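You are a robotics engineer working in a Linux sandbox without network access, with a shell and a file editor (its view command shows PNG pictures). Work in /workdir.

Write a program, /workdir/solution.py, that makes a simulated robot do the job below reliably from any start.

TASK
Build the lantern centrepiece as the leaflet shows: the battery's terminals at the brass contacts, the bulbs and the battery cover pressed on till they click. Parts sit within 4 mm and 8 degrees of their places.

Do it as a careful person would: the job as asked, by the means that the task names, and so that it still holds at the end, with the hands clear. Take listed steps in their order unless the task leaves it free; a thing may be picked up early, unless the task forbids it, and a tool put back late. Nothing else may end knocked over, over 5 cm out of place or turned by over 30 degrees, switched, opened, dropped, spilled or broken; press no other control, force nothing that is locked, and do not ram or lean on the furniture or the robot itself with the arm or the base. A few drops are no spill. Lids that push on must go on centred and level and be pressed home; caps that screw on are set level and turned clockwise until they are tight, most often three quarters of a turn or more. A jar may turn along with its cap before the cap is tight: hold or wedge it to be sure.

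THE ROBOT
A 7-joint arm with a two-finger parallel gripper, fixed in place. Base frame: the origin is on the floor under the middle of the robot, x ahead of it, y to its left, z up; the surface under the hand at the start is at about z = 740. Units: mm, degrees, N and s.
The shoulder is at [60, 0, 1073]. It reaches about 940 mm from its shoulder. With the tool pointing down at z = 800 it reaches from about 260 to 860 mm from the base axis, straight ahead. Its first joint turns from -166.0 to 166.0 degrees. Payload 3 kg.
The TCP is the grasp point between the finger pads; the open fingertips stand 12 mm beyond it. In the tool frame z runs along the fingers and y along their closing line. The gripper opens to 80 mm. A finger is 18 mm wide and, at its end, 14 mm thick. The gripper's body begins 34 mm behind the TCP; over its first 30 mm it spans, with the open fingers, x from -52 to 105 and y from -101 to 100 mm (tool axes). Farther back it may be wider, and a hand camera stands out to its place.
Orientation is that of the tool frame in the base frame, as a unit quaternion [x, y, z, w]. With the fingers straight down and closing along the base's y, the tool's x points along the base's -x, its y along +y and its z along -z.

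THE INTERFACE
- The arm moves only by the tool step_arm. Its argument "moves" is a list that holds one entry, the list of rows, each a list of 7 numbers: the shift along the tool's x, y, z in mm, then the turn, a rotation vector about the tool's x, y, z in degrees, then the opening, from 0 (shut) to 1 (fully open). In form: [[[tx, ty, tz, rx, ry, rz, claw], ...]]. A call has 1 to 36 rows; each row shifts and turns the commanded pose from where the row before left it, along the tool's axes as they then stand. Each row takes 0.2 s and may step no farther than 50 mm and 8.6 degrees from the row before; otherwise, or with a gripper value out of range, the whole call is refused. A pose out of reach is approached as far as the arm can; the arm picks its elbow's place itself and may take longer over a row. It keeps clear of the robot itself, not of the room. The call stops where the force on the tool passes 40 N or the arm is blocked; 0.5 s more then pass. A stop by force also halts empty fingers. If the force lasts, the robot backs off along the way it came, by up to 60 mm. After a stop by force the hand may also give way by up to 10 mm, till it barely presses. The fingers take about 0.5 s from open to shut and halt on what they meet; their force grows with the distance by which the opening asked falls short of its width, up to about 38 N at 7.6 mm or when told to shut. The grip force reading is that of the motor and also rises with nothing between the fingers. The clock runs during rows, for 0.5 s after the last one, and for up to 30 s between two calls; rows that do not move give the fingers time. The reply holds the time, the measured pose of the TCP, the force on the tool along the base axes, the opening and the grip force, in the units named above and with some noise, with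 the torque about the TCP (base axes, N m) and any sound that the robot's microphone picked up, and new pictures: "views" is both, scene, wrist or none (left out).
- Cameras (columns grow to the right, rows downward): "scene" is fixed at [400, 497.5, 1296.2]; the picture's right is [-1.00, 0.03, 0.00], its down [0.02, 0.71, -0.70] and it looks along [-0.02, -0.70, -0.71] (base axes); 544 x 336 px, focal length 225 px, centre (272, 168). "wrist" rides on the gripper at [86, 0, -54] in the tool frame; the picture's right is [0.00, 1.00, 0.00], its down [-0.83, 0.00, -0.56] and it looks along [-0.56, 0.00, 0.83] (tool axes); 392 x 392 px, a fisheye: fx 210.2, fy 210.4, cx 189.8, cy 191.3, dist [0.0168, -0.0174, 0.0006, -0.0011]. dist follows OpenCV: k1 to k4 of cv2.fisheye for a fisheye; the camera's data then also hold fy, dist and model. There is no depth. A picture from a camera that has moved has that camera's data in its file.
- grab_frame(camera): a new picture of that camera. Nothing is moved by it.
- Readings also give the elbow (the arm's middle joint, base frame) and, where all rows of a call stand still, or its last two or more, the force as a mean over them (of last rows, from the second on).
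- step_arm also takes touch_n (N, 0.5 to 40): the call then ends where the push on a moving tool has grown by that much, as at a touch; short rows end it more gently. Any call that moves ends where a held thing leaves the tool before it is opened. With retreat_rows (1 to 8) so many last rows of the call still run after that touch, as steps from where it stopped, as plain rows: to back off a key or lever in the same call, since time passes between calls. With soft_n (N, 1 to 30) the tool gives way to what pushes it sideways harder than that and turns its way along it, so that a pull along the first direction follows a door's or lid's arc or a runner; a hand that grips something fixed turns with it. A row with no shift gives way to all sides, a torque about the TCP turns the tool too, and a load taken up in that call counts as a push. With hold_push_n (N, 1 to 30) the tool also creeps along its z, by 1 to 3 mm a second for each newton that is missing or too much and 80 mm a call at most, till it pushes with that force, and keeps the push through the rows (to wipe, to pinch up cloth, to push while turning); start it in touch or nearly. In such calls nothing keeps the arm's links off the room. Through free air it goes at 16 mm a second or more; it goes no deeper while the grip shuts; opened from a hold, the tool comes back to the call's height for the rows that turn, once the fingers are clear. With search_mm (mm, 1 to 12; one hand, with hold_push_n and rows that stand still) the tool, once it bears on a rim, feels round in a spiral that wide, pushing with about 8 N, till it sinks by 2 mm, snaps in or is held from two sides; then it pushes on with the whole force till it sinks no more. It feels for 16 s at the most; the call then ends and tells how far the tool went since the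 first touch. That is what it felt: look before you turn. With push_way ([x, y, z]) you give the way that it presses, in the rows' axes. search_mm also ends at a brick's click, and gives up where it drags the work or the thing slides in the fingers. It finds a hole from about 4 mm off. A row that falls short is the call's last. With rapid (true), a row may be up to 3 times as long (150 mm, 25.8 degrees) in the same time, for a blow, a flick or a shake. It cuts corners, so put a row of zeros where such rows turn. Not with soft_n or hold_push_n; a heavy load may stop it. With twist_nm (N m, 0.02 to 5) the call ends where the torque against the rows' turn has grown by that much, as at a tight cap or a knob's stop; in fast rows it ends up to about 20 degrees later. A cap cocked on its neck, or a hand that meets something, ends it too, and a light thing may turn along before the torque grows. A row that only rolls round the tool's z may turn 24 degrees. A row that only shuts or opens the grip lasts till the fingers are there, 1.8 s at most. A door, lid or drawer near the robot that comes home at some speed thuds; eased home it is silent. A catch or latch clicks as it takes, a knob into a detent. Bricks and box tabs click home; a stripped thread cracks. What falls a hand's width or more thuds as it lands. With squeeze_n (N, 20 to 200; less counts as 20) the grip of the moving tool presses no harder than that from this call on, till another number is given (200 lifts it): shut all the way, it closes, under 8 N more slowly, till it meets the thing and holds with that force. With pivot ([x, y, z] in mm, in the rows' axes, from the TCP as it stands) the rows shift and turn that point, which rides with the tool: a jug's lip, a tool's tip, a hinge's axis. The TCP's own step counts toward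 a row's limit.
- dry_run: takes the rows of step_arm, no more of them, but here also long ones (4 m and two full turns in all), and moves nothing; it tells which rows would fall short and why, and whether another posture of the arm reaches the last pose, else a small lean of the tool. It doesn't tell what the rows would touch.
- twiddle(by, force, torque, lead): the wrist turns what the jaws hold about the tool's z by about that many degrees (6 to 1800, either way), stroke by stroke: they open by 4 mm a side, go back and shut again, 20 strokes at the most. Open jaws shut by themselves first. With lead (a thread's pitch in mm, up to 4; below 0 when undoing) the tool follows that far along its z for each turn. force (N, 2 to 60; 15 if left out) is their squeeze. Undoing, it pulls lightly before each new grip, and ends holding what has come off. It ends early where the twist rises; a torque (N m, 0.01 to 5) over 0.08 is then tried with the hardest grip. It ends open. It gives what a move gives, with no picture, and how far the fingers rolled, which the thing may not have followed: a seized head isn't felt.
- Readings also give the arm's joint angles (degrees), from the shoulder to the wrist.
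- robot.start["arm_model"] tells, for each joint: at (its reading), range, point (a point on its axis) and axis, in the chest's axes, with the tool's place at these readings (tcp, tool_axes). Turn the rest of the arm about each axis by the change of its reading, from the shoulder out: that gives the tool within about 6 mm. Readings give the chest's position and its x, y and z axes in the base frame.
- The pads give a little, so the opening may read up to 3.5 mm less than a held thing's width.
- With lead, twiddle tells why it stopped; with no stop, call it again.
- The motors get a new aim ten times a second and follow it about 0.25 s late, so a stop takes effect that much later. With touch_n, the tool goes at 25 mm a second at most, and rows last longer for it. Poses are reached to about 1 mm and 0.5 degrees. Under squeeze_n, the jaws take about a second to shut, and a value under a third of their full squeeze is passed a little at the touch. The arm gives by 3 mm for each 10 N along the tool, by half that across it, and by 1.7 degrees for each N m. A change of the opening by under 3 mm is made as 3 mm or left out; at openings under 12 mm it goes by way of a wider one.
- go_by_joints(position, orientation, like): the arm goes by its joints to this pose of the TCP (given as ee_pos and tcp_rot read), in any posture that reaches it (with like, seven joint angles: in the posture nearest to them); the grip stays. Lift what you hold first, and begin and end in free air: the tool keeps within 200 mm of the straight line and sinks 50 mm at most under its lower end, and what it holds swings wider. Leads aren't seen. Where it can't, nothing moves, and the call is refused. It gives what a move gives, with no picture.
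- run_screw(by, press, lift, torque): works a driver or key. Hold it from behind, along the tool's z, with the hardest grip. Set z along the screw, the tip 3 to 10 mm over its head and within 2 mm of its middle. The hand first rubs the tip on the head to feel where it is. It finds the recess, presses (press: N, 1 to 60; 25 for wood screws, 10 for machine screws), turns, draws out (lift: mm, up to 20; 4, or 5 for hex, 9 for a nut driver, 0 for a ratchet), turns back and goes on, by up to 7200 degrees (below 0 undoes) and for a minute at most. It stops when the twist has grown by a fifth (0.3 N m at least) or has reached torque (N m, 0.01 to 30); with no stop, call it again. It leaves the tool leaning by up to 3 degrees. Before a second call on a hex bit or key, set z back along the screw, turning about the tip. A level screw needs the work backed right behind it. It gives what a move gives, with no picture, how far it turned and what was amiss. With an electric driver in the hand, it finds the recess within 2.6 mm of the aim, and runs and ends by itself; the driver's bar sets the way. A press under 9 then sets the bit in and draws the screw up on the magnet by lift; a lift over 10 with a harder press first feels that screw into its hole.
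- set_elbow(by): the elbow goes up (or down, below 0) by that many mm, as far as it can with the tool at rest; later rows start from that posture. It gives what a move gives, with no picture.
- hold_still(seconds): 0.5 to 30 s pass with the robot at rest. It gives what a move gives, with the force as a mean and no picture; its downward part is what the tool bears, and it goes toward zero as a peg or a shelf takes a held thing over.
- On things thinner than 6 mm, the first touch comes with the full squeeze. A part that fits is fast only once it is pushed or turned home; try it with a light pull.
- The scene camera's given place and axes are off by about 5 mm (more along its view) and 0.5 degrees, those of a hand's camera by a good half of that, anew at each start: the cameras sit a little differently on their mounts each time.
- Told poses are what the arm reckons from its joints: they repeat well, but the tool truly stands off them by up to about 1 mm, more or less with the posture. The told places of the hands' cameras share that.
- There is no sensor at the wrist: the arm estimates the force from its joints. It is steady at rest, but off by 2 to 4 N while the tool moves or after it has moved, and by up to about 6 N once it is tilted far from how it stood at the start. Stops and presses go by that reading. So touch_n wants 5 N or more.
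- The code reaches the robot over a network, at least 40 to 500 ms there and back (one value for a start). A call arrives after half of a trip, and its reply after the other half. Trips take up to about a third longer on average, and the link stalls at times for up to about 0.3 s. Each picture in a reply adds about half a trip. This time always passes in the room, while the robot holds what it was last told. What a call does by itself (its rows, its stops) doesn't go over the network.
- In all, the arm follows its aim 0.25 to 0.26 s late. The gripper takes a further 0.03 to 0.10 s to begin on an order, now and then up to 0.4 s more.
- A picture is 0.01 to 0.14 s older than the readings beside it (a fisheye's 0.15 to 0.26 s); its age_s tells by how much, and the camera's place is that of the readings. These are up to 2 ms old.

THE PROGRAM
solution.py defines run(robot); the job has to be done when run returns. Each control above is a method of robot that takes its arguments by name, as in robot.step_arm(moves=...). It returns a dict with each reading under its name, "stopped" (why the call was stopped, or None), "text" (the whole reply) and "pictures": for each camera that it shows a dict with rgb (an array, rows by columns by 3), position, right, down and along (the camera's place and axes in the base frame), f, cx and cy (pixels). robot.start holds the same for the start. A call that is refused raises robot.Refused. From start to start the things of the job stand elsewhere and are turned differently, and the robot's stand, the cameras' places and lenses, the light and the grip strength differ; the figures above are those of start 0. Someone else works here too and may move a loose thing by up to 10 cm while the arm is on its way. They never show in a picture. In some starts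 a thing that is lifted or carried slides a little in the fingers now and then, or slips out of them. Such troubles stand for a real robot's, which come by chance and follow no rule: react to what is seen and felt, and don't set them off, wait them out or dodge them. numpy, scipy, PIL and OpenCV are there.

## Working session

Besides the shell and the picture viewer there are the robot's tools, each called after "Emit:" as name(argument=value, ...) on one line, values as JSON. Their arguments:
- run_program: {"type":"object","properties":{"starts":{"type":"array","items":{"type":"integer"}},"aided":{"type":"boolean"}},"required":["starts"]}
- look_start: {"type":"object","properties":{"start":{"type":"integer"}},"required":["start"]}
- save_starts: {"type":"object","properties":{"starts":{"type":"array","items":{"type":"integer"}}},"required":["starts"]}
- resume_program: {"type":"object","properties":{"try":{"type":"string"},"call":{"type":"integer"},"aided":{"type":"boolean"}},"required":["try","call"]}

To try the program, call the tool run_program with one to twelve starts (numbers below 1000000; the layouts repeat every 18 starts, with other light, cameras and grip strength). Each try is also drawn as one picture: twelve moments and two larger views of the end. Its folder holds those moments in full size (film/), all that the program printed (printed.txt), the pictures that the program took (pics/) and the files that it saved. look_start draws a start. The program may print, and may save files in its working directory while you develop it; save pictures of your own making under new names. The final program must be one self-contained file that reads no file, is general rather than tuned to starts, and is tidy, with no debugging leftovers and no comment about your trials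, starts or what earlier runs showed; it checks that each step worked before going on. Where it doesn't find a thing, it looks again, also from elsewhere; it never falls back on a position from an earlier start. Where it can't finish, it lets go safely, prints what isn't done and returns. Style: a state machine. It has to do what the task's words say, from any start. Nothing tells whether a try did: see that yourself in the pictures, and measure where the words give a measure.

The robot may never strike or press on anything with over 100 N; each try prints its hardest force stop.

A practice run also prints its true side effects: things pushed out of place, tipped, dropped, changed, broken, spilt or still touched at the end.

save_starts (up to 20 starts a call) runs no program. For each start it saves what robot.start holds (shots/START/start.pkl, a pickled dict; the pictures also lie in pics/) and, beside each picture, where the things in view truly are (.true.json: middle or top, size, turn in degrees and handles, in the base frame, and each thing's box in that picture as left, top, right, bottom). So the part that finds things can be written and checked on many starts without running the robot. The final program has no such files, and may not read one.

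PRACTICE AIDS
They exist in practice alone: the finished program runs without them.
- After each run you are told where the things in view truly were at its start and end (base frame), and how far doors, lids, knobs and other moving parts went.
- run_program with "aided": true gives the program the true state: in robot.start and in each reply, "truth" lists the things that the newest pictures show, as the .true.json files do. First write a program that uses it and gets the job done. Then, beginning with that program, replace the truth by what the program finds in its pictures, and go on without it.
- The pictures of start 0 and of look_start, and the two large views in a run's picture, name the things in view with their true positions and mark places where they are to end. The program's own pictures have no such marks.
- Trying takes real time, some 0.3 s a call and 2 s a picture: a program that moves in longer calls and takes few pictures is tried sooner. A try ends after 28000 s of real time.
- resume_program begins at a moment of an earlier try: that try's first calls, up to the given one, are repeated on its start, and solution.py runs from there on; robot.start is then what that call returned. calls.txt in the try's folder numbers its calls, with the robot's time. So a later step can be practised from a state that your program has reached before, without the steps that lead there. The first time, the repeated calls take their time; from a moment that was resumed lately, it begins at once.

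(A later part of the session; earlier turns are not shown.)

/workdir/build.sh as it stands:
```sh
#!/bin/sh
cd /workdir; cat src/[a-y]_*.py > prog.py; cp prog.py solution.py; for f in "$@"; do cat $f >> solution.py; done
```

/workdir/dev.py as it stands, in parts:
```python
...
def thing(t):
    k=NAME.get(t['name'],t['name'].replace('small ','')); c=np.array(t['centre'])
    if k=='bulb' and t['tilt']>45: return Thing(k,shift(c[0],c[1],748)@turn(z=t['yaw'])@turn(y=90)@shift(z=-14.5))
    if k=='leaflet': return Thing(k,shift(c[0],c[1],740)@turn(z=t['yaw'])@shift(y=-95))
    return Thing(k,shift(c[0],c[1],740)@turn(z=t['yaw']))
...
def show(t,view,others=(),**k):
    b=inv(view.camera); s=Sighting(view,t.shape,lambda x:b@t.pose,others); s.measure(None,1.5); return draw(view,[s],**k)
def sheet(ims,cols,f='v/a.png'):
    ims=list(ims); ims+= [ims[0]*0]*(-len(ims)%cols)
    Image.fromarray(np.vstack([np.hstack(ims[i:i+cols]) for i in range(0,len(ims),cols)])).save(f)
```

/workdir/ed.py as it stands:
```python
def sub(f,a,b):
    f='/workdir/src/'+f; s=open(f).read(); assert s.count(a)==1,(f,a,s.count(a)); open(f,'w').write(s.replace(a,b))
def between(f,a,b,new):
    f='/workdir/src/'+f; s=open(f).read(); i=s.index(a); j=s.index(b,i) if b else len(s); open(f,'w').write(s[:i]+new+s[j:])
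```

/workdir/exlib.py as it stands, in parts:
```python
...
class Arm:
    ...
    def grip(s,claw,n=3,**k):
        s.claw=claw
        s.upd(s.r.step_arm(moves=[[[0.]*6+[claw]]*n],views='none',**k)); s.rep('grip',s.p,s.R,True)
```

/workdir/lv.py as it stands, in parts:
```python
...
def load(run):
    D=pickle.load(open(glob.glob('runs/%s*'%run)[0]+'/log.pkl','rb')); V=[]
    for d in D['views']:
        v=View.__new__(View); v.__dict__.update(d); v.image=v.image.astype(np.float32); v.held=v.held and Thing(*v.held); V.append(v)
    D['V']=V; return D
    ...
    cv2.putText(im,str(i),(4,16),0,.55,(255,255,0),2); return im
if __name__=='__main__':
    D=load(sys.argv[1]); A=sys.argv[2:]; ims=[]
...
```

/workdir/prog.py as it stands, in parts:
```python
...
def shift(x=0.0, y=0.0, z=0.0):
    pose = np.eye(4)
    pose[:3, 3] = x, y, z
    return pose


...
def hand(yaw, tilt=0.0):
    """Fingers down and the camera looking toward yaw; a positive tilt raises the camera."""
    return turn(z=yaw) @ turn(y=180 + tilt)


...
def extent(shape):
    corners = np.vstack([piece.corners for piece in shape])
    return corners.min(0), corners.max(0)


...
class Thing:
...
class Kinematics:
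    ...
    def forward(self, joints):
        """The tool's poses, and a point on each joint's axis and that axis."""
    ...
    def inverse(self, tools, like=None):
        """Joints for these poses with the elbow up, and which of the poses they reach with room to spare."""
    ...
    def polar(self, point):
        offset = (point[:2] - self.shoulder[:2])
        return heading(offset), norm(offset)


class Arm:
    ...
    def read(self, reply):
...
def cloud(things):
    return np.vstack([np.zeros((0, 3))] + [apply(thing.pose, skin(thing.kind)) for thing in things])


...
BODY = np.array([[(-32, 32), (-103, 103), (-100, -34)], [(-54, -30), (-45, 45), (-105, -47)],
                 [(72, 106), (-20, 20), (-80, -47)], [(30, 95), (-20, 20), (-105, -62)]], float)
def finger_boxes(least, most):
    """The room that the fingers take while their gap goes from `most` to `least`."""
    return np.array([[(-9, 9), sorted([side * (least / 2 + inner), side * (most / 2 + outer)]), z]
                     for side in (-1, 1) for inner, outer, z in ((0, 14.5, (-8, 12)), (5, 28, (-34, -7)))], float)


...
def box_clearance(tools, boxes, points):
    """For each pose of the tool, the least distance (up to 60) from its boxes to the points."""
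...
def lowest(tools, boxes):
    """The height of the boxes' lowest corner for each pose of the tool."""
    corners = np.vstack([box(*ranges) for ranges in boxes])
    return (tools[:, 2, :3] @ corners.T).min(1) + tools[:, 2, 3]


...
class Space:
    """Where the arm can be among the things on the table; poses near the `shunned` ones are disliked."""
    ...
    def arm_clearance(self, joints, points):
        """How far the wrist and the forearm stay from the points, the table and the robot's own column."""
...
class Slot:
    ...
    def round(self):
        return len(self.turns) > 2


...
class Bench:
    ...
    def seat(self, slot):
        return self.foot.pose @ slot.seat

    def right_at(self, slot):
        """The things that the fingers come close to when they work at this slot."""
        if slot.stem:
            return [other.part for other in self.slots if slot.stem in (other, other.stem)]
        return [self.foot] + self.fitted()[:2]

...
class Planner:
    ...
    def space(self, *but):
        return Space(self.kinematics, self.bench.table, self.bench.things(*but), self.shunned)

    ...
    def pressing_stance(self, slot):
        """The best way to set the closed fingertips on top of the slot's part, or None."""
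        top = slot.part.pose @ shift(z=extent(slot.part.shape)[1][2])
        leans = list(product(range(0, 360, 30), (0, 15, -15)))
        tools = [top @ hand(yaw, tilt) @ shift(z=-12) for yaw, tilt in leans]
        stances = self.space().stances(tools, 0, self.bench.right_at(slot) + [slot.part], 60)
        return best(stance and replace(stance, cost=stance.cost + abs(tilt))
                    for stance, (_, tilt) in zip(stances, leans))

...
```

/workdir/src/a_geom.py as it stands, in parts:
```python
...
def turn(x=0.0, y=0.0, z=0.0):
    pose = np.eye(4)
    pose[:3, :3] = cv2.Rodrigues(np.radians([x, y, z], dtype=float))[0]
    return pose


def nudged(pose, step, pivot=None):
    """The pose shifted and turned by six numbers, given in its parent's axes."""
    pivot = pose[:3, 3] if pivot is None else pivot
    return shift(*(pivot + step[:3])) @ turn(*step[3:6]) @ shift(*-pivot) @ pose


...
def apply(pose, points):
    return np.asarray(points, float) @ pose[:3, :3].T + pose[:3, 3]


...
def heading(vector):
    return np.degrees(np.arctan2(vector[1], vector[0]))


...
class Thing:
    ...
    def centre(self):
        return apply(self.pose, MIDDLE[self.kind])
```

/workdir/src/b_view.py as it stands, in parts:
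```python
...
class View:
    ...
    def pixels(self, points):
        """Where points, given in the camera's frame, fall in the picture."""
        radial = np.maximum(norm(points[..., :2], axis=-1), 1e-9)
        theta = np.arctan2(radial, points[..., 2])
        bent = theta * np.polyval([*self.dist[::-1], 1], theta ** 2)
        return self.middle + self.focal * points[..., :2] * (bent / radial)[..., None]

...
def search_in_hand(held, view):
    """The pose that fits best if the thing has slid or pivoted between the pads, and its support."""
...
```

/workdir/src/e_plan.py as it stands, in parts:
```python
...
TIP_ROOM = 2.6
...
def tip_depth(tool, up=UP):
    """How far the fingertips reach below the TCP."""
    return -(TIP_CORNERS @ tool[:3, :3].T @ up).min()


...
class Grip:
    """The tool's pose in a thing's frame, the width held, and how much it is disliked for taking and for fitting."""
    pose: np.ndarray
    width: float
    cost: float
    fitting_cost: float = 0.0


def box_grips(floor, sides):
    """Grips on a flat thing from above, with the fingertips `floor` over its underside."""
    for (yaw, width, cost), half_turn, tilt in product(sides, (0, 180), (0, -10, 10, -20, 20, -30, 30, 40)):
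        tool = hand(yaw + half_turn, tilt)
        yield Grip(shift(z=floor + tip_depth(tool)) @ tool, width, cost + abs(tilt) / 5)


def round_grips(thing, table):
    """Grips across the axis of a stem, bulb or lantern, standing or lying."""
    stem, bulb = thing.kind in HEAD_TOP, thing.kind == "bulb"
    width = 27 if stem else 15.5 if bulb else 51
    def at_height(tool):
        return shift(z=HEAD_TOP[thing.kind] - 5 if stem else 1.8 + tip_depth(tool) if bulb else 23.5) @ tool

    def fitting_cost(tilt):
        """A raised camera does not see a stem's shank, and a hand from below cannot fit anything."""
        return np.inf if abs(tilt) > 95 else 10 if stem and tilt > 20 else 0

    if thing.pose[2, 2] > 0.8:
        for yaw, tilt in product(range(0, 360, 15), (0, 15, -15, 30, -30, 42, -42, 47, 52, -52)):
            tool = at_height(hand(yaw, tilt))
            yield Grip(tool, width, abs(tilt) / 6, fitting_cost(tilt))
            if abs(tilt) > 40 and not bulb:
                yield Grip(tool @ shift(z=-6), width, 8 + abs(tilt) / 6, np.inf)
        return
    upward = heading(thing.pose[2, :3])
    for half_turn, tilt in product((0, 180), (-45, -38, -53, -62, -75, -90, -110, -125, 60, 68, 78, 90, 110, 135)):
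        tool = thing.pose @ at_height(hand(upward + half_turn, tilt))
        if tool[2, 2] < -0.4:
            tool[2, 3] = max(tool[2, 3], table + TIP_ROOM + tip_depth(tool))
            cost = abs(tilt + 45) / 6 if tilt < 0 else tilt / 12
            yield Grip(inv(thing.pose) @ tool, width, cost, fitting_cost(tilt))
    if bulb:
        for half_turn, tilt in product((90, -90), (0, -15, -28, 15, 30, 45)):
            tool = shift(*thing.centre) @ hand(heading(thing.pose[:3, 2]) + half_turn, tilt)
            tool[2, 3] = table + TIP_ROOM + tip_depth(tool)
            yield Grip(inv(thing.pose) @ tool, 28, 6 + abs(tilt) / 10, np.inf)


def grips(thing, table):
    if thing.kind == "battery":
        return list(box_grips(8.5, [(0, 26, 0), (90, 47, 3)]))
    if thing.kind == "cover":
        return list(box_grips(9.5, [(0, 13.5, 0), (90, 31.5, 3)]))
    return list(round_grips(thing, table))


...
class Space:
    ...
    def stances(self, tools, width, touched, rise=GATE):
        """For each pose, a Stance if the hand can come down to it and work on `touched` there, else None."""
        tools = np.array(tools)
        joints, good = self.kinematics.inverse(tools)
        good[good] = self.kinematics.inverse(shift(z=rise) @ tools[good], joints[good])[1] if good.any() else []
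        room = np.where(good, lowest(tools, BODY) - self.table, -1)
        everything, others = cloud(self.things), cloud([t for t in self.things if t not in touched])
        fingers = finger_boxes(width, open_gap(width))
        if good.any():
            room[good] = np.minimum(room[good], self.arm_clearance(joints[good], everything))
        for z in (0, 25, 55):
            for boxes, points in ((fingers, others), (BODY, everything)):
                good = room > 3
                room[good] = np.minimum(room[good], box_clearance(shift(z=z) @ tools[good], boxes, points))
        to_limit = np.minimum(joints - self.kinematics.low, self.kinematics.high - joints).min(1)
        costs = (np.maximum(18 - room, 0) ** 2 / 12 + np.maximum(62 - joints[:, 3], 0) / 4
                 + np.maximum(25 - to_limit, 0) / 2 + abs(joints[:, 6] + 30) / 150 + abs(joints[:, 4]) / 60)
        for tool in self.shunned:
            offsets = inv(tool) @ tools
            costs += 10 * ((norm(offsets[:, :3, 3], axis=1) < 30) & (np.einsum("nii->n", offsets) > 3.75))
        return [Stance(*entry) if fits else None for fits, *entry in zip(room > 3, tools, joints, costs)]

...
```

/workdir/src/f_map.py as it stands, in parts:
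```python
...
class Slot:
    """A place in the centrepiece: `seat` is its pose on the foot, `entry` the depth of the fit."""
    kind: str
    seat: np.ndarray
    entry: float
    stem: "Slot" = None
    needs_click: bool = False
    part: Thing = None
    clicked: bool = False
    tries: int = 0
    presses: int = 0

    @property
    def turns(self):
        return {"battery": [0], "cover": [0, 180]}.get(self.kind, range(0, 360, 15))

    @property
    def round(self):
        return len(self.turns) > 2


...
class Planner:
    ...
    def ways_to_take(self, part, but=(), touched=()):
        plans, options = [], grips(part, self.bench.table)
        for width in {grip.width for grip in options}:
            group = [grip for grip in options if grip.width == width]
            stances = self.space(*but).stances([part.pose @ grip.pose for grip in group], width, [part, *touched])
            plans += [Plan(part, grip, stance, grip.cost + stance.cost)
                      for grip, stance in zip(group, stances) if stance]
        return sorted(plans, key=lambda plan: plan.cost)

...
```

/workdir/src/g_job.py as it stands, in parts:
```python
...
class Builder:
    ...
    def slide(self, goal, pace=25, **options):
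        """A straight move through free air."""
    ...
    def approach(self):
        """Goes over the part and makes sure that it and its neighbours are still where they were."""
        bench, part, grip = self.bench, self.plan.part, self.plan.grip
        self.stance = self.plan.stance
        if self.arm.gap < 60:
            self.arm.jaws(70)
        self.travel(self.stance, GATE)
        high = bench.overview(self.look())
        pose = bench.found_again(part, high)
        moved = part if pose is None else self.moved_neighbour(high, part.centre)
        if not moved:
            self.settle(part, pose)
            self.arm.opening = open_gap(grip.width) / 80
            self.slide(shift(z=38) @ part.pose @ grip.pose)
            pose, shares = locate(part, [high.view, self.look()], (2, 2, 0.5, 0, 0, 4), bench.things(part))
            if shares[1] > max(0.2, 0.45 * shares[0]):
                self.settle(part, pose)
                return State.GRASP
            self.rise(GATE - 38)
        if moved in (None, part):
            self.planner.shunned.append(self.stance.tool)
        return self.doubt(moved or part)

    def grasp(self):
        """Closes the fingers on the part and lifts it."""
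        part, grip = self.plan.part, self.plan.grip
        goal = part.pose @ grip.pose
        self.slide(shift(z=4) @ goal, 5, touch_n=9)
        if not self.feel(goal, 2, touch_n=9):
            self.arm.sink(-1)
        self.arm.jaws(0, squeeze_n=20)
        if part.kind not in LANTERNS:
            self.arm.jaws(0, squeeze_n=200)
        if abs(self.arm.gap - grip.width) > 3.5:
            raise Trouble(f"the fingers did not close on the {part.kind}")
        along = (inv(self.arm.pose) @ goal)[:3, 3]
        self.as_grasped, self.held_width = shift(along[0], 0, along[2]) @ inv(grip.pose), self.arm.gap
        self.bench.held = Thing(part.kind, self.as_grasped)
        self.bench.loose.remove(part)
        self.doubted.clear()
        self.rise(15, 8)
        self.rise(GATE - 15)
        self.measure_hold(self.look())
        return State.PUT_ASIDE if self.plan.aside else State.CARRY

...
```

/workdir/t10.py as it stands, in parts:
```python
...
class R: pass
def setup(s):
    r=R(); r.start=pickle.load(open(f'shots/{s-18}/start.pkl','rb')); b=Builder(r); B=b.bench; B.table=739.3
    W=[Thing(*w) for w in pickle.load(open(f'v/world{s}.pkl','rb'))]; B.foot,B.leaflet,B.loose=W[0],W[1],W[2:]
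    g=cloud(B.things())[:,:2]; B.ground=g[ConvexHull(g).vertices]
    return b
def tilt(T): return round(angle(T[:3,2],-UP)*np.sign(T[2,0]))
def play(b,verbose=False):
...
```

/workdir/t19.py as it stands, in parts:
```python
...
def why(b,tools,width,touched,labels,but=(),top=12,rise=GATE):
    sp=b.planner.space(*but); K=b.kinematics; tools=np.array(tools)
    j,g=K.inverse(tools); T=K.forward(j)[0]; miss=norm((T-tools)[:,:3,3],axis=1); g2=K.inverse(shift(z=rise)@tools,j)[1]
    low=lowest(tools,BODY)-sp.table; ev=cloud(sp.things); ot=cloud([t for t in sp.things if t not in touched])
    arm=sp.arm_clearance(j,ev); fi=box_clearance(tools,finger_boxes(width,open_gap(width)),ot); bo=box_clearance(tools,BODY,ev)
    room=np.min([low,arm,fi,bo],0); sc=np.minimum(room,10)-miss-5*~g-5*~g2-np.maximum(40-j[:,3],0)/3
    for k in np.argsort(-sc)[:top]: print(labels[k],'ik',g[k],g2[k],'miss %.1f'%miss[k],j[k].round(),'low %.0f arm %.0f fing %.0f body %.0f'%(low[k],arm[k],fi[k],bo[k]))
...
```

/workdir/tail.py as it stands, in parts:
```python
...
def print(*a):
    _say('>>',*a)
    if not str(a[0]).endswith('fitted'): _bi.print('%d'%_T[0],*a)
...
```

View /workdir/v/a.png

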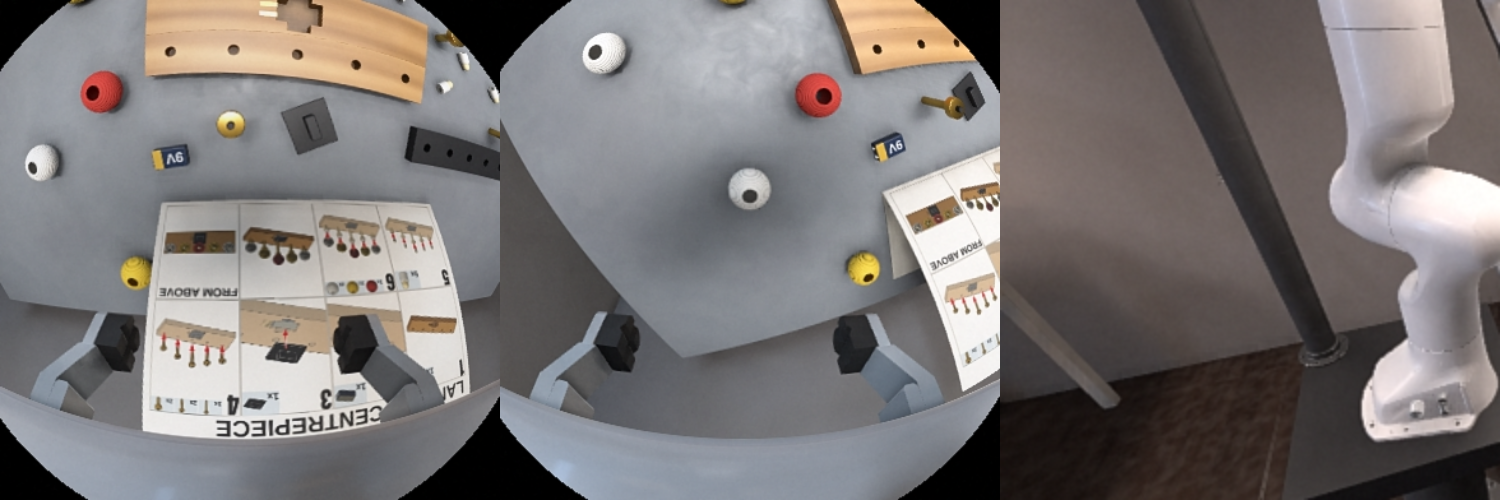

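```bash
cd /workdir; export OMP_NUM_THREADS=1 OPENBLAS_NUM_THREADS=1; cat > t21.py <<'E'
from t19 import *
from scipy.optimize import minimize
b=setup(19); B=b.bench; K=b.kinematics
L=max([t for t in B.loose if t.kind=='yellow lantern'],key=lambda t:norm(t.centre[:2])); be=K.polar(L.centre)[0]; rad=turn(z=be)[:3,0]
ev=cloud([B.leaflet]); fb=finger_boxes(51,63); sp=b.planner.space()
def cons(v,short):
    j=v[None,:7]; T=K.forward(j)[0]; c=apply(inv(T[0]),L.centre+v[7]*rad)
    return np.array([6-c[0],6+c[0],.1-c[1],.1+c[1],short-c[2],c[2],lowest(T,fb)[0]-B.table-2,lowest(T,BODY)[0]-B.table-3,box_clearance(T,BODY,ev)[0]-4,box_clearance(T,fb,ev)[0]-4,sp.arm_clearance(j,ev)[0]-3])
for short in (10,15):
  for j0 in ([-14,85,0,35,0,35,-100],[-14,85,0,35,0,35,80],[-24,90,37,30,24,44,77],[-24,90,37,30,24,44,-130],[-24,90,20,30,-24,30,-150]):
    r=minimize(lambda v:-v[7]/10,np.r_[j0,-50],constraints=dict(type='ineq',fun=lambda v:cons(v,short)/10),bounds=list(zip(K.low+3,K.high-3))+[(-200,50)],method='SLSQP',options=dict(maxiter=300,eps=1e-3))
    T=K.forward(r.x[None,:7])[0][0]; R=turn(z=-be)[:3,:3]@T[:3,:3]
    print(short,r.x.round(),cons(r.x,short).round(),'z',R[:,2],'y',R[:,1])
E
python3 t21.py
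```

```text
10 [-23.  92.  35.  27.   1.  38. -97. -12.] [ 0. 12.  0. -0. -0. 10.  1. -0.  0. 17. 51.] z [ 0.51  0.43 -0.74] y [-0.85  0.36 -0.38]
10 [  12.   91.  -49.   44.  125.   -9.   35. -114.] [ -51.   63.  104. -104.   73.  -63.   32.   -0.   22.   56.   44.] z [ 0.85 -0.35 -0.4 ] y [ 0.33 -0.26  0.91]
10 [-17.  93.   3.  24.  76.  44.  78. -11.] [10.  2. -0.  0. -0. 10. 16. -0.  0. 10. 33.] z [ 0.64  0.63 -0.44] y [ 0.7  -0.72 -0.01]
10 [-24.  92.  36.  27.   0.  38. -97. -12.] [-0. 12.  0.  0. -0. 10.  1. -0.  0. 17. 51.] z [ 0.51  0.43 -0.74] y [-0.85  0.36 -0.38]
10 [-161.  -96.  161.    9.  161.  176. -206. -200.] [ 346. -334.  318. -317.  210. -200.  296.  235.   56.   56.  114.] z [-0.87 -0.39  0.3 ] y [-0.46  0.86 -0.22]
15 [ -10.   93.   -0.   27.    0.   15. -153.   18.] [-0. 12.  0. -0. -3. 18.  1. -0. -4. -2. -0.] z [ 0.71 -0.   -0.7 ] y [-0.31 -0.89 -0.32]
15 [-20.  88.  17.  26.  22.  49.  55. -27.] [12.  0. -0.  0. -0. 15.  1.  0. -0. 33. 63.] z [ 0.38  0.49 -0.78] y [0.88 0.05 0.47]
15 [-26.  96.  43.  26.  30.  37.  77.  -5.] [12. -0.  0.  0. -0. 15. 15.  0. -0. 13. 37.] z [ 0.65  0.62 -0.44] y [ 0.73 -0.68  0.11]
15 [ -21.   91.   28.   26.   14.   37. -101.   -6.] [ 0. 12.  0.  0. -0. 15.  4. -0.  0. 19. 55.] z [ 0.54  0.44 -0.72] y [-0.84  0.38 -0.4 ]
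15 [-161.  -96.  161.    9. -161.  176.  116. -200.] [-162.  174.  400. -400.  204. -189.  284.  216.   56.   56.  102.] z [-0.85 -0.43  0.32] y [0.05 0.53 0.85]
```

```bash
cd /workdir; export OMP_NUM_THREADS=1 OPENBLAS_NUM_THREADS=1; cat > t22.py <<'E'
from t19 import *
b=setup(22); B=b.bench; K=b.kinematics; B.loose=[t for t in B.loose if t.kind=='holder']
for s in B.slots[:12]: s.part=Thing(s.kind,B.seat(s))
s=min(B.slots[12:14],key=lambda s:K.polar(B.seat(s)[:3,3])[1]); print(K.polar(B.seat(s)[:3,3]),B.seat(s)[:3,3])
lab=list(product(range(0,360,30),(0,15,-15,30,-30)))
why(b,[B.seat(s)@shift(z=23.5)@hand(y,t) for y,t in lab],51,B.right_at(s),lab,rise=87,top=8)
import prog
b=setup(31); r0=Space.route
def r(self,start,sj,goal,gap,held):
    try: return r0(self,start,sj,goal,gap,held)
    except Trouble:
        print('NOROUTE',start[:3,3],tilt(start),sj.round(),goal.tool[:3,3],tilt(goal.tool),goal.joints.round(),held and held.kind)
        ends=np.array([start,goal.tool]); pts=cloud(self.things)
        for z in (0,30,60,120):
            j,g=self.kinematics.inverse(shift(z=z)@ends,np.array([sj,goal.joints])); sw=np.linspace(*j,24); print(z,g,j.round(),self.arm_clearance(sw,pts).round())
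        raise
Space.route=r; print(play(b))
E
python3 t22.py
```

```text
(np.float64(25.772309662107077), np.float64(269.2327217353604)) [302.55 117.16 797.1 ]
(0, 15) ik True False miss 0.0 [  12.   -1.   -1.  167. -119.    3.  -51.] low 106 arm 69 fing 40 body 29
(30, -30) ik True True miss 0.0 [  27.    3.   -0.  159.   -3.   48. -182.] low 69 arm 34 fing 30 body 3
(330, -30) ik True True miss 0.0 [  16.    0.    1.  164.   32.   42. -163.] low 69 arm 35 fing 29 body 3
(270, 30) ik True True miss 0.0 [ 36.  -1.  -1. 166. -40.  40. -20.] low 95 arm 69 fing 0 body 7
(210, 30) ik True True miss 0.0 [ 27.   3.  -0. 159.  -3.  48.  -2.] low 95 arm 34 fing 30 body 0
(180, 30) ik True True miss 0.0 [ 21.   3.   0. 160.  14.  47.   8.] low 95 arm 28 fing 39 body 0
(150, 30) ik True True miss 0.0 [ 16.   0.   1. 164.  32.  42.  17.] low 95 arm 35 fing 29 body 0
(0, -30) ik True True miss 0.0 [  21.    3.    0.  160.   14.   47. -172.] low 69 arm 28 fing 39 body 0
NOROUTE [707.  601.  896.3] -42 [ 43.  66.  -2.  61. -10.  12.  14.] [414.4  322.36 857.1 ] -42 [118.  52. -59. 147.  -5.  -2.  93.] short stem
0 [ True  True] [[ 43.  62.  -1.  63. -11.  13.  15.]
 [130.  48. -68. 150.  17.   4.  70.]] [169. 153. 139. 127. 116. 107.  99.  89.  82.  78.  75.  75.  76.  79.  84.  90.  97. 105. 114. 123. 133. 142. 151. 160.]
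30 [ True  True] [[ 43.  59.  -0.  64. -11.  15.  14.]
 [135.  47. -74. 151.  19.   8.  66.]] [199. 182. 167. 153. 141. 132. 123. 113. 106. 102. 100. 100. 102. 106. 111. 118. 126. 135. 144. 154. 163. 173. 182. 186.]
60 [ True  True] [[ 43.  56.  -0.  65. -10.  17.  13.]
 [141.  47. -80. 151.  23.  12.  61.]] [229. 210. 193. 177. 164. 154. 142. 132. 125. 120. 119. 119. 122. 127. 133. 141. 150. 160. 171. 181. 192. 202. 208. 188.]
120 [ True  True] [[ 43.  51.   0.  65.  -9.  22.  12.]
 [149.  55. -90. 150.  37.  24.  46.]] [288. 263. 239. 218. 199. 179. 162. 148. 138. 131. 129. 129. 133. 140. 150. 161. 175. 189. 205. 220. 233. 237. 218. 198.]
INSPECT ASIDE(red lantern r668 t0 c22>0) ASIDE(long stem r673 t0 c35>0) NOROUTE short stem:-42/-42!21 bulb:-12/78!14 bulb:0/90!16 ASIDE(bulb r790 t15 c23>3)
```

```bash
cd /workdir; export OMP_NUM_THREADS=1 OPENBLAS_NUM_THREADS=1; python3 - <<'E'
from ed import *
sub('e_plan.py','(0, 15, -15, 30, -30, 42, -42, 47, 52, -52)','(0, 12, -12, 22, -22, 32, -32, 42, -42, 47, 52, -52)')
sub('e_plan.py','''+ abs(joints[:, 6] + 30) / 150 + abs(joints[:, 4]) / 60)''','''+ abs(joints[:, 6] + 30) / 150 + abs(joints[:, 4]) / 60
                 + np.maximum(abs(joints[:, 2]) - 15, 0) / 4)''')
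between('e_plan.py','''    upward = heading(thing.pose[2, :3])''','def grips(','''    upward = heading(thing.pose[2, :3])
    for half_turn, tilt in product((0, 180), (-45, -38, -53, -62, -75, -90, -110, -125, 60, 68, 78, 90, 110, 135)):
        tool = thing.pose @ at_height(hand(upward + half_turn, tilt))
        if tool[2, 2] < -0.4:
            tool[2, 3] = max(tool[2, 3], table + TIP_ROOM + tip_depth(tool))
            cost = abs(tilt + 45) / 6 if tilt < 0 else tilt / 12
            yield Grip(inv(thing.pose) @ tool, width, cost, fitting_cost(tilt))
            for askew in (-25, 25) * bulb:
                yield Grip(inv(thing.pose) @ tool, width, cost + 20, np.inf, askew)
    if bulb:
        for half_turn, tilt in product((90, -90), (0, -15, -28, 15, 30, 45)):
            tool = shift(*thing.centre) @ hand(heading(thing.pose[:3, 2]) + half_turn, tilt)
            tool[2, 3] = table + TIP_ROOM + tip_depth(tool)
            yield Grip(inv(thing.pose) @ tool, 28, 6 + abs(tilt) / 10, np.inf)


''')
sub('e_plan.py','''    """The tool's pose in a thing's frame, the width held, and how much it is disliked for taking and for fitting."""
    pose: np.ndarray
    width: float
    cost: float
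    fitting_cost: float = 0.0
''','''    """The tool's pose in a thing's frame, the width held, and how much it is disliked for taking and for fitting.

    The hand may come down `askew` by some degrees; closing, it turns the thing into the grip.
    """
    pose: np.ndarray
    width: float
    cost: float
    fitting_cost: float = 0.0
    askew: float = 0.0

    def on(self, thing):
        return nudged(thing.pose, np.r_[0, 0, 0, 0, 0, self.askew], thing.centre) @ self.pose

    @property
    def opening(self):
        return self.width + abs(self.askew) / 3
''')
s=open('src/f_map.py').read()
s=s.replace('''        for width in {grip.width for grip in options}:
            group = [grip for grip in options if grip.width == width]
            stances = self.space(*but).stances([part.pose @ grip.pose for grip in group], width, [part, *touched])''','''        for width in {grip.width for grip in options}:
            group = [grip for grip in options if grip.width == width]
            stances = self.space(*but).stances([grip.on(part) for grip in group], width, [part, *touched])''')
open('src/f_map.py','w').write(s)
sub('e_plan.py','''
    @property
    def opening(self):
        return self.width + abs(self.askew) / 3
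''','')
sub('g_job.py','self.slide(shift(z=38) @ part.pose @ grip.pose)','self.slide(shift(z=38) @ grip.on(part))')
sub('g_job.py','goal = part.pose @ grip.pose','goal = grip.on(part)')
E
./build.sh tail.py; python3 t10.py 4 13 17 11 3 12
```

```text
4 16s INSPECT NOPRESS white lantern:-22/-22!26 yellow lantern:0/0!14
13 26s INSPECT ASIDE(red lantern r668 t0 c22>0) ASIDE(long stem r673 t0 c31>0) short stem:-32/-32!17 bulb:-12/78!14 bulb:0/90!16 ASIDE(bulb r790 t15 c23>3)
17 23s INSPECT medium stem:47/47!31 ASIDE(bulb r742 t0 c20>4) ASIDE(bulb r843 t45 c56>11) yellow lantern:22/22!15
11 30s INSPECT ASIDE(medium stem r806 t-12 c38>0) short stem:-42/-42!23 ASIDE(bulb r529 t0 c22>3) ASIDE(bulb r590 t30 c23>3)
3 26s INSPECT ASIDE(medium stem r740 t0 c34>0) ASIDE(short stem r804 t-12 c22>0) ASIDE(bulb r514 t0 c20>12) ASIDE(bulb r643 t15 c22>3)
12 17s INSPECT bulb:28/-62!17 ASIDE(bulb r457 t-15 c27>3)
```

```bash
cd /workdir; python3 - <<'E'
from ed import *
sub('f_map.py','''        top = slot.part.pose @ shift(z=extent(slot.part.shape)[1][2])
        leans = list(product(range(0, 360, 30), (0, 15, -15)))
        tools = [top @ hand(yaw, tilt) @ shift(z=-12) for yaw, tilt in leans]
''','''        under_top = slot.part.pose @ shift(z=extent(slot.part.shape)[1][2] - 5)
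        leans = list(product(range(0, 360, 15), (0, 12, -12, 24, -24)))
        tools = [under_top @ hand(yaw, tilt) @ shift(z=-17) for yaw, tilt in leans]
''')
E
./build.sh tail.py; export OMP_NUM_THREADS=1 OPENBLAS_NUM_THREADS=1; python3 t10.py 4; python3 -m pyflakes prog.py 2>/dev/null | head
```

```text
4 16s INSPECT white lantern:-22/-22!26 yellow lantern:0/0!14
```

Emit:
run_program(starts=[40,42,53])

```text
start 40: the program ran to its end; ended at 1404 s after 941 calls; force stops 0; side effects: none; picture: runs/012_start40/film.png
truly, at the start (base frame, mm): oak centrepiece foot middle [442.0, 151.0, 754.0], turned -179.0 degrees; short stem middle [639.0, 320.0, 769.0], turned -59.0 degrees; small white lantern middle [558.0, -214.0, 763.0], turned -134.0 degrees; medium stem middle [617.0, 563.0, 781.0], turned 179.0 degrees; small yellow lantern middle [491.0, -49.0, 763.0], turned 36.0 degrees; long stem middle [426.0, 355.0, 794.0], turned -83.0 degrees; small red lantern middle [753.0, -98.0, 763.0], turned 107.0 degrees; medium stem middle [665.0, 386.0, 781.0], turned -136.0 degrees; small yellow lantern middle [722.0, -238.0, 763.0], turned 127.0 degrees; short stem middle [751.0, 119.0, 769.0], turned -24.0 degrees; small white lantern middle [351.0, -202.0, 763.0], turned -42.0 degrees; block battery middle [635.0, -58.0, 748.0], turned -134.0 degrees; lantern bulb middle [438.0, 259.0, 748.0], turned -74.0 degrees; lantern bulb middle [460.0, 408.0, 748.0], turned -29.0 degrees; lantern bulb middle [383.0, 434.0, 748.0], turned -161.0 degrees; lantern bulb middle [580.0, 242.0, 754.0], turned 56.0 degrees
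truly, at the end (base frame, mm): oak centrepiece foot middle [442.0, 151.0, 754.0], turned -180.0 degrees; short stem middle [302.0, 119.0, 777.0], turned 117.0 degrees; small white lantern middle [581.0, 121.0, 821.0], turned 61.0 degrees; medium stem middle [372.0, 120.0, 789.0], turned -24.0 degrees; small yellow lantern middle [491.0, -49.0, 763.0], turned 36.0 degrees; long stem middle [443.0, 120.0, 802.0], turned -134.0 degrees; small red lantern middle [753.0, -98.0, 763.0], turned 107.0 degrees; medium stem middle [513.0, 121.0, 789.0], turned -157.0 degrees; small yellow lantern middle [722.0, -238.0, 763.0], turned 127.0 degrees; short stem middle [582.0, 121.0, 777.0], turned -24.0 degrees; small white lantern middle [512.0, -221.0, 763.0], turned -71.0 degrees; lantern bulb middle [443.0, 120.0, 863.0], turned -89.0 degrees; lantern bulb middle [302.0, 119.0, 813.0], turned 85.0 degrees; lantern bulb middle [372.0, 120.0, 838.0], turned 105.0 degrees; lantern bulb middle [513.0, 121.0, 838.0], turned -58.0 degrees; battery cover middle [442.0, 173.0, 776.0], turned -180.0 degrees
307 the cover has slid in the fingers
316 the cover has slid in the fingers
648 the bulb has slid in the fingers
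693 pressing the bulb home
798 the bulb has slid in the fingers
852 the bulb has slid in the fingers
905 the white lantern has slid in the fingers
912 the white lantern has slid in the fingers
962 the white lantern has slid in the fingers
992 white lantern put aside
995 the white lantern is not where it was seen
1042 the white lantern has slid in the fingers
1076 white lantern put aside
1108 the white lantern has slid in the fingers
1143 white lantern put aside
1159 the white lantern has slid in the fingers
1189 white lantern put aside
1220 the white lantern has slid in the fingers
1254 white lantern put aside
1270 the white lantern has slid in the fingers
1297 white lantern put aside
1314 the white lantern has slid in the fingers
1338 white lantern put aside
1341 the white lantern is not where it was seen
1370 the white lantern has slid in the fingers
1400 white lantern put aside

start 42: the program ran to its end; ended at 1066 s after 771 calls; force stops 0; side effects: none; picture: runs/012_start42/film.png
truly, at the start (base frame, mm): oak centrepiece foot middle [465.0, 148.0, 754.0], turned -170.0 degrees; short stem middle [547.0, 575.0, 769.0], turned -169.0 degrees; small white lantern middle [671.0, -205.0, 763.0], turned 29.0 degrees; medium stem middle [676.0, 143.0, 781.0], turned 101.0 degrees; small yellow lantern middle [413.0, -20.0, 763.0], turned -115.0 degrees; long stem middle [584.0, 486.0, 794.0], turned 80.0 degrees; small red lantern middle [520.0, -56.0, 763.0], turned -20.0 degrees; medium stem middle [616.0, 592.0, 781.0], turned 51.0 degrees; small yellow lantern middle [678.0, -50.0, 763.0], turned -84.0 degrees; short stem middle [778.0, 328.0, 769.0], turned 172.0 degrees; small white lantern middle [605.0, -54.0, 763.0],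 turned 92.0 degrees; block battery middle [724.0, 83.0, 748.0], turned -3.0 degrees; lantern bulb middle [459.0, 271.0, 748.0], turned -126.0 degrees; lantern bulb middle [579.0, 312.0, 748.0], turned 95.0 degrees; lantern bulb middle [492.0, 356.0, 748.0], turned 116.0 degrees; lantern bulb middle [521.0, 294.0, 748.0], turned -179.0 degrees
truly, at the end (base frame, mm): oak centrepiece foot middle [465.0, 148.0, 754.0], turned -170.0 degrees; small white lantern middle [608.0, 144.0, 821.0], turned 55.0 degrees; medium stem middle [539.0, 131.0, 789.0], turned 92.0 degrees; small yellow lantern middle [401.0, 107.0, 846.0], turned -88.0 degrees; long stem middle [470.0, 119.0, 802.0], turned 45.0 degrees; small red lantern middle [470.0, 118.0, 871.0], turned -10.0 degrees; medium stem middle [401.0, 106.0, 789.0], turned 166.0 degrees; small yellow lantern middle [539.0, 130.0, 846.0], turned -74.0 degrees; small white lantern middle [332.0, 94.0, 821.0], turned -82.0 degrees; lantern bulb middle [332.0, 93.0, 813.0], turned 86.0 degrees; battery cover middle [461.0, 171.0, 776.0], turned 10.0 degrees
275 the foot is not where it was seen
537 the bulb has slid in the fingers
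603 the bulb has slid in the fingers
850 the white lantern has slid in the fingers
881 white lantern put aside
897 the white lantern has slid in the fingers
907 the white lantern has slid in the fingers
1065 The centrepiece is built.

start 53: the program ran to its end; ended at 771 s after 580 calls; force stops 0; side effects: none; picture: runs/012_start53/film.png
truly, at the start (base frame, mm): oak centrepiece foot middle [589.0, 122.0, 754.0], turned -87.0 degrees; short stem middle [797.0, 381.0, 769.0], turned -136.0 degrees; small white lantern middle [653.0, -200.0, 763.0], turned 108.0 degrees; medium stem middle [446.0, 451.0, 781.0], turned -100.0 degrees; small yellow lantern middle [355.0, -9.0, 763.0], turned 39.0 degrees; long stem middle [537.0, 483.0, 794.0], turned 105.0 degrees; small red lantern middle [720.0, -18.0, 763.0], turned 41.0 degrees; medium stem middle [854.0, 431.0, 781.0], turned 154.0 degrees; small yellow lantern middle [744.0, -130.0, 763.0], turned 76.0 degrees; short stem middle [654.0, 373.0, 769.0], turned 42.0 degrees; small white lantern middle [529.0, -271.0, 763.0], turned -136.0 degrees; block battery middle [746.0, 165.0, 748.0], turned -51.0 degrees; lantern bulb middle [483.0, 373.0, 748.0], turned 70.0 degrees; lantern bulb middle [560.0, 333.0, 748.0], turned 102.0 degrees; lantern bulb middle [572.0, 416.0, 748.0], turned 40.0 degrees; lantern bulb middle [626.0, 481.0, 748.0], turned -5.0 degrees
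truly, at the end (base frame, mm): oak centrepiece foot middle [589.0, 122.0, 754.0], turned -87.0 degrees; short stem middle [627.0, -17.0, 777.0], turned -168.0 degrees; small white lantern middle [653.0, -200.0, 763.0], turned 108.0 degrees; medium stem middle [616.0, 194.0, 789.0], turned -110.0 degrees; small yellow lantern middle [355.0, -9.0, 763.0], turned 39.0 degrees; long stem middle [619.0, 123.0, 802.0], turned 77.0 degrees; small red lantern middle [720.0, -18.0, 763.0], turned 41.0 degrees; medium stem middle [623.0, 54.0, 789.0], turned -55.0 degrees; small yellow lantern middle [744.0, -130.0, 763.0], turned 76.0 degrees; short stem middle [612.0, 263.0, 777.0], turned 68.0 degrees; small white lantern middle [529.0, -271.0, 763.0], turned -136.0 degrees; lantern bulb middle [612.0, 263.0, 813.0], turned -11.0 degrees; lantern bulb middle [560.0, 333.0, 748.0], turned 102.0 degrees; lantern bulb middle [595.0, 334.0, 748.0], turned -156.0 degrees; lantern bulb middle [627.0, -17.0, 814.0], turned -107.0 degrees; battery cover middle [567.0, 121.0, 776.0], turned 93.0 degrees
510 the bulb has slid in the fingers
548 pressing the bulb home
593 the bulb is not where it was seen
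630 the bulb has slid in the fingers
634 the bulb has slid in the fingers
700 the bulb has slid in the fingers
759 the bulb does not go in
```

```bash
cd /workdir; for r in 012_start40 012_start42 012_start53; do echo == $r; grep -B2 "has slid" runs/$r/log.txt | grep -v "^--" | grep -v ">>" | sed -e 's/  */ /g' | cut -c1-110 | head -26; done; tail -12 runs/012_start40/log.txt | cut -c1-150;  tail -12 runs/012_start53/log.txt | cut -c1-150
```

```text
== 012_start40
 307.2 hold cover [63] [0.06 0.05 0.21 -0.02 -0.03 0.01] sup 0.55 gap 13.2
 307.2 wide cover 63 [-2.7 0.1 1.0 -0.0 2.9 0.0] sup 0.75
 316.1 hold cover [64] [0.33 0.01 0.13 -0.01 -0.07 0.02] sup 0.52 gap 13.2
 316.1 wide cover 64 [2.5 0.1 -0.9 -0.0 -3.5 0.0] sup 0.72
 648.7 hold bulb [107] [0.08 0.05 0.00 -0.01 -0.03 0.00] sup 0.63 gap 14.9
 648.7 wide bulb 107 [2.8 -0.0 -3.1 0.0 -1.4 -0.0] sup 0.86
 798.4 hold bulb [120] [0.04 -0.07 0.00 0.01 -0.01 -0.02] sup 0.63 gap 14.9
 798.4 wide bulb 120 [1.9 -0.1 -2.4 0.0 -1.3 -0.1] sup 0.90
 852.9 hold bulb [127] [0.41 -0.01 0.54 0.00 -0.03 -0.00] sup 0.60 gap 15.0
 852.9 wide bulb 127 [2.1 -0.0 -2.0 0.0 -2.9 -0.0] sup 0.97
 905.1 hold white lantern [133] [0.11 -0.04 0.10 -0.02 -0.01 0.00] sup 0.57 gap 49.6
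 905.1 wide white lantern 133 [0.9 0.0 -0.5 -0.0 14.8 -0.0] sup 0.83
 912.1 hold white lantern [134] [-0.10 -0.01 -0.04 -0.00 0.00 0.00] sup 0.34 gap 49.6
 912.1 wide white lantern 134 [3.9 -0.0 5.6 0.0 8.9 0.0] sup 0.77
 962.8 hold white lantern [140] [0.25 0.02 0.29 0.00 -0.01 0.00] sup 0.35 gap 50.2
 962.8 wide white lantern 140 [-5.6 0.0 8.8 -0.0 4.2 0.0] sup 0.63
1042.1 hold white lantern [150] [-0.05 0.02 -0.07 0.00 0.04 0.00] sup 0.53 gap 49.2
1042.1 wide white lantern 150 [-0.1 0.0 1.7 0.0 2.8 0.0] sup 0.72
1108.5 hold white lantern [156] [-0.01 0.04 0.03 0.03 0.04 0.01] sup 0.53 gap 49.4
1108.5 wide white lantern 156 [-0.1 0.1 2.0 0.1 3.1 0.0] sup 0.71
1159.3 hold white lantern [160] [-0.08 -0.01 -0.17 -0.00 0.03 0.00] sup 0.50 gap 48.2
1159.3 wide white lantern 160 [0.7 -0.0 -10.6 -0.0 -0.4 0.0] sup 0.75
1220.4 hold white lantern [166] [-0.10 0.03 -0.01 0.00 0.02 0.00] sup 0.46 gap 48.4
1220.4 wide white lantern 166 [-1.5 0.0 2.0 0.0 2.2 0.0] sup 0.66
1270.5 hold white lantern [170] [-0.09 0.00 -0.04 0.01 0.02 0.00] sup 0.43 gap 48.0
1270.5 wide white lantern 170 [0.5 -0.0 -12.3 0.0 -4.0 0.0] sup 0.74
== 012_start42
 537.0 hold bulb [86] [-0.16 -0.01 -0.25 0.00 -0.01 0.00] sup 0.64 gap 15.1
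 537.0 wide bulb 86 [-1.2 -0.0 0.4 -0.0 3.4 0.0] sup 0.84
 603.9 hold bulb [93] [-0.39 0.06 -0.61 -0.01 -0.01 0.01] sup 0.58 gap 14.9
 603.9 wide bulb 93 [-7.6 0.2 1.7 -0.1 -7.9 0.0] sup 0.88
 850.9 hold white lantern [123] [-0.04 0.01 -0.53 -0.00 0.04 0.00] sup 0.57 gap 51.1
 850.9 wide white lantern 123 [-9.6 0.1 0.9 -0.0 -5.9 -0.0] sup 0.83
 897.6 hold white lantern [127] [-0.10 -0.01 -0.11 -0.00 0.00 -0.00] sup 0.44 gap 50.6
 897.6 wide white lantern 127 [3.7 0.1 3.6 -0.0 1.3 0.0] sup 0.84
 907.3 hold white lantern [128] [-0.05 0.05 0.23 0.00 -0.04 0.00] sup 0.59 gap 50.6
 907.3 wide white lantern 128 [1.5 0.1 -1.3 -0.0 1.5 0.0] sup 0.83
== 012_start53
 510.7 hold bulb [81] [-0.11 0.04 -0.16 -0.00 -0.02 0.01] sup 0.32 gap 14.8
 510.7 wide bulb 81 [-4.8 0.2 1.5 -0.1 -11.3 0.1] sup 0.83
 630.7 hold bulb [95] [-0.03 -0.06 -0.05 0.01 -0.02 0.01] sup 0.49 gap 14.8
 630.7 wide bulb 95 [4.6 -0.1 -3.5 0.0 6.7 0.0] sup 0.70
 634.4 hold bulb [96] [-0.02 0.04 0.08 -0.01 0.01 0.00] sup 0.60 gap 14.8
 634.4 wide bulb 96 [-5.1 -0.1 4.9 -0.0 -0.5 0.1] sup 0.78
 700.9 hold bulb [103] [0.20 -0.11 0.20 0.01 -0.03 -0.02] sup 0.62 gap 14.8
 700.9 wide bulb 103 [3.9 -0.1 -3.1 0.0 0.2 -0.0] sup 0.92
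1370.1    hold white lantern [182] [-0.38 0.05 -0.26 0.03 -0.01 0.01] sup 0.51 gap 49.1
1370.1    wide white lantern 182 [-1.9 0.1 0.5 0.1 0.0 0.0] sup 0.69
1370.1 >> the white lantern has slid in the fingers
1370.1 CARRY call 746 white lantern
1370.1 PUT_ASIDE call 746 white lantern
1390.8    hold white lantern [183] [0.08 0.02 0.04 0.01 0.01 0.00] sup 0.66 gap 49.1
1396.5    ! stopped in row 14: the force on the tool changed by as much as was asked; the commanded pose now lies on the row's line, as far along as t
1400.7 >> white lantern put aside
1400.7    cpu 11
1400.7 CHOOSE call 756 white lantern
1400.7 GIVE_UP call 756 white lantern
1403.4 >> Not done: white lantern not fitted, yellow lantern not fitted, yellow lantern not fitted, red lantern not fitted
 736.2    ! stopped in row 6: the force on the tool changed by as much as was asked; the commanded pose now lies on the row's line, as far along as th
 740.9    ! stopped in row 5: the force on the tool changed by as much as was asked; the commanded pose now lies on the row's line, as far along as th
 745.4    ! stopped in row 5: the force on the tool changed by as much as was asked; the commanded pose now lies on the row's line, as far along as th
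 750.2    ! stopped in row 6: the force on the tool changed by as much as was asked; the commanded pose now lies on the row's line, as far along as th
 755.1    ! stopped in row 6: the force on the tool changed by as much as was asked; the commanded pose now lies on the row's line, as far along as th
 759.7    ! stopped in row 5: the force on the tool changed by as much as was asked; the commanded pose now lies on the row's line, as far along as th
 759.7 >> the bulb does not go in
 761.0 PUT_ASIDE call 471 bulb
 761.0 GIVE_UP call 471 bulb
 761.0 PUT_ASIDE call 471 bulb
 765.9    ! stopped in row 14: the force on the tool changed by as much as was asked; the commanded pose now lies on the row's line, as far along as t
 770.6 >> Not done: bulb not fitted, bulb not fitted, bulb not fitted, bulb not fitted, white lantern not fitted, white lantern not fitted, yellow lan
```

```bash
cd /workdir; cat > lw.py <<'E'
"""lw.py RUN:idx ... : tight fit (left) and wide fit (right) of the held thing"""
from lv import *
def pair(D,i,size=250):
    v=D['V'][i]; e=[e for e in D['log'] if e[0]=='hold' and e[5][-1]==i][0]; h=Thing(e[2],e[3]); w,s=search_in_hand(h,v); out=[]
    c=v.pixels(apply(inv(v.mount),h.centre)); r=85 if 'lantern' in h.kind or h.kind=='cover' else 50
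    for p,sh in ((e[4],e[6]),(w,s)):
        im=show(Thing(h.kind,v.tool@p),v,size=size,box=(c[0],c[1],r)); cv2.putText(im,'%d %.2f'%(i,sh),(4,16),0,.55,(255,255,0),2); out.append(im)
    return out
if __name__=='__main__':
    ims=[]
    for a in sys.argv[1:]:
        r,ii=a.split(':'); D=load(r)
        for i in ii.split(','): ims+=pair(D,int(i))
    sheet(ims,6)
E
python3 lw.py 012_start40:63,64,107,120,133,134,140,150,160 012_start42:86,93,123 012_start53:81,95,103
```

```text
(no output)
```

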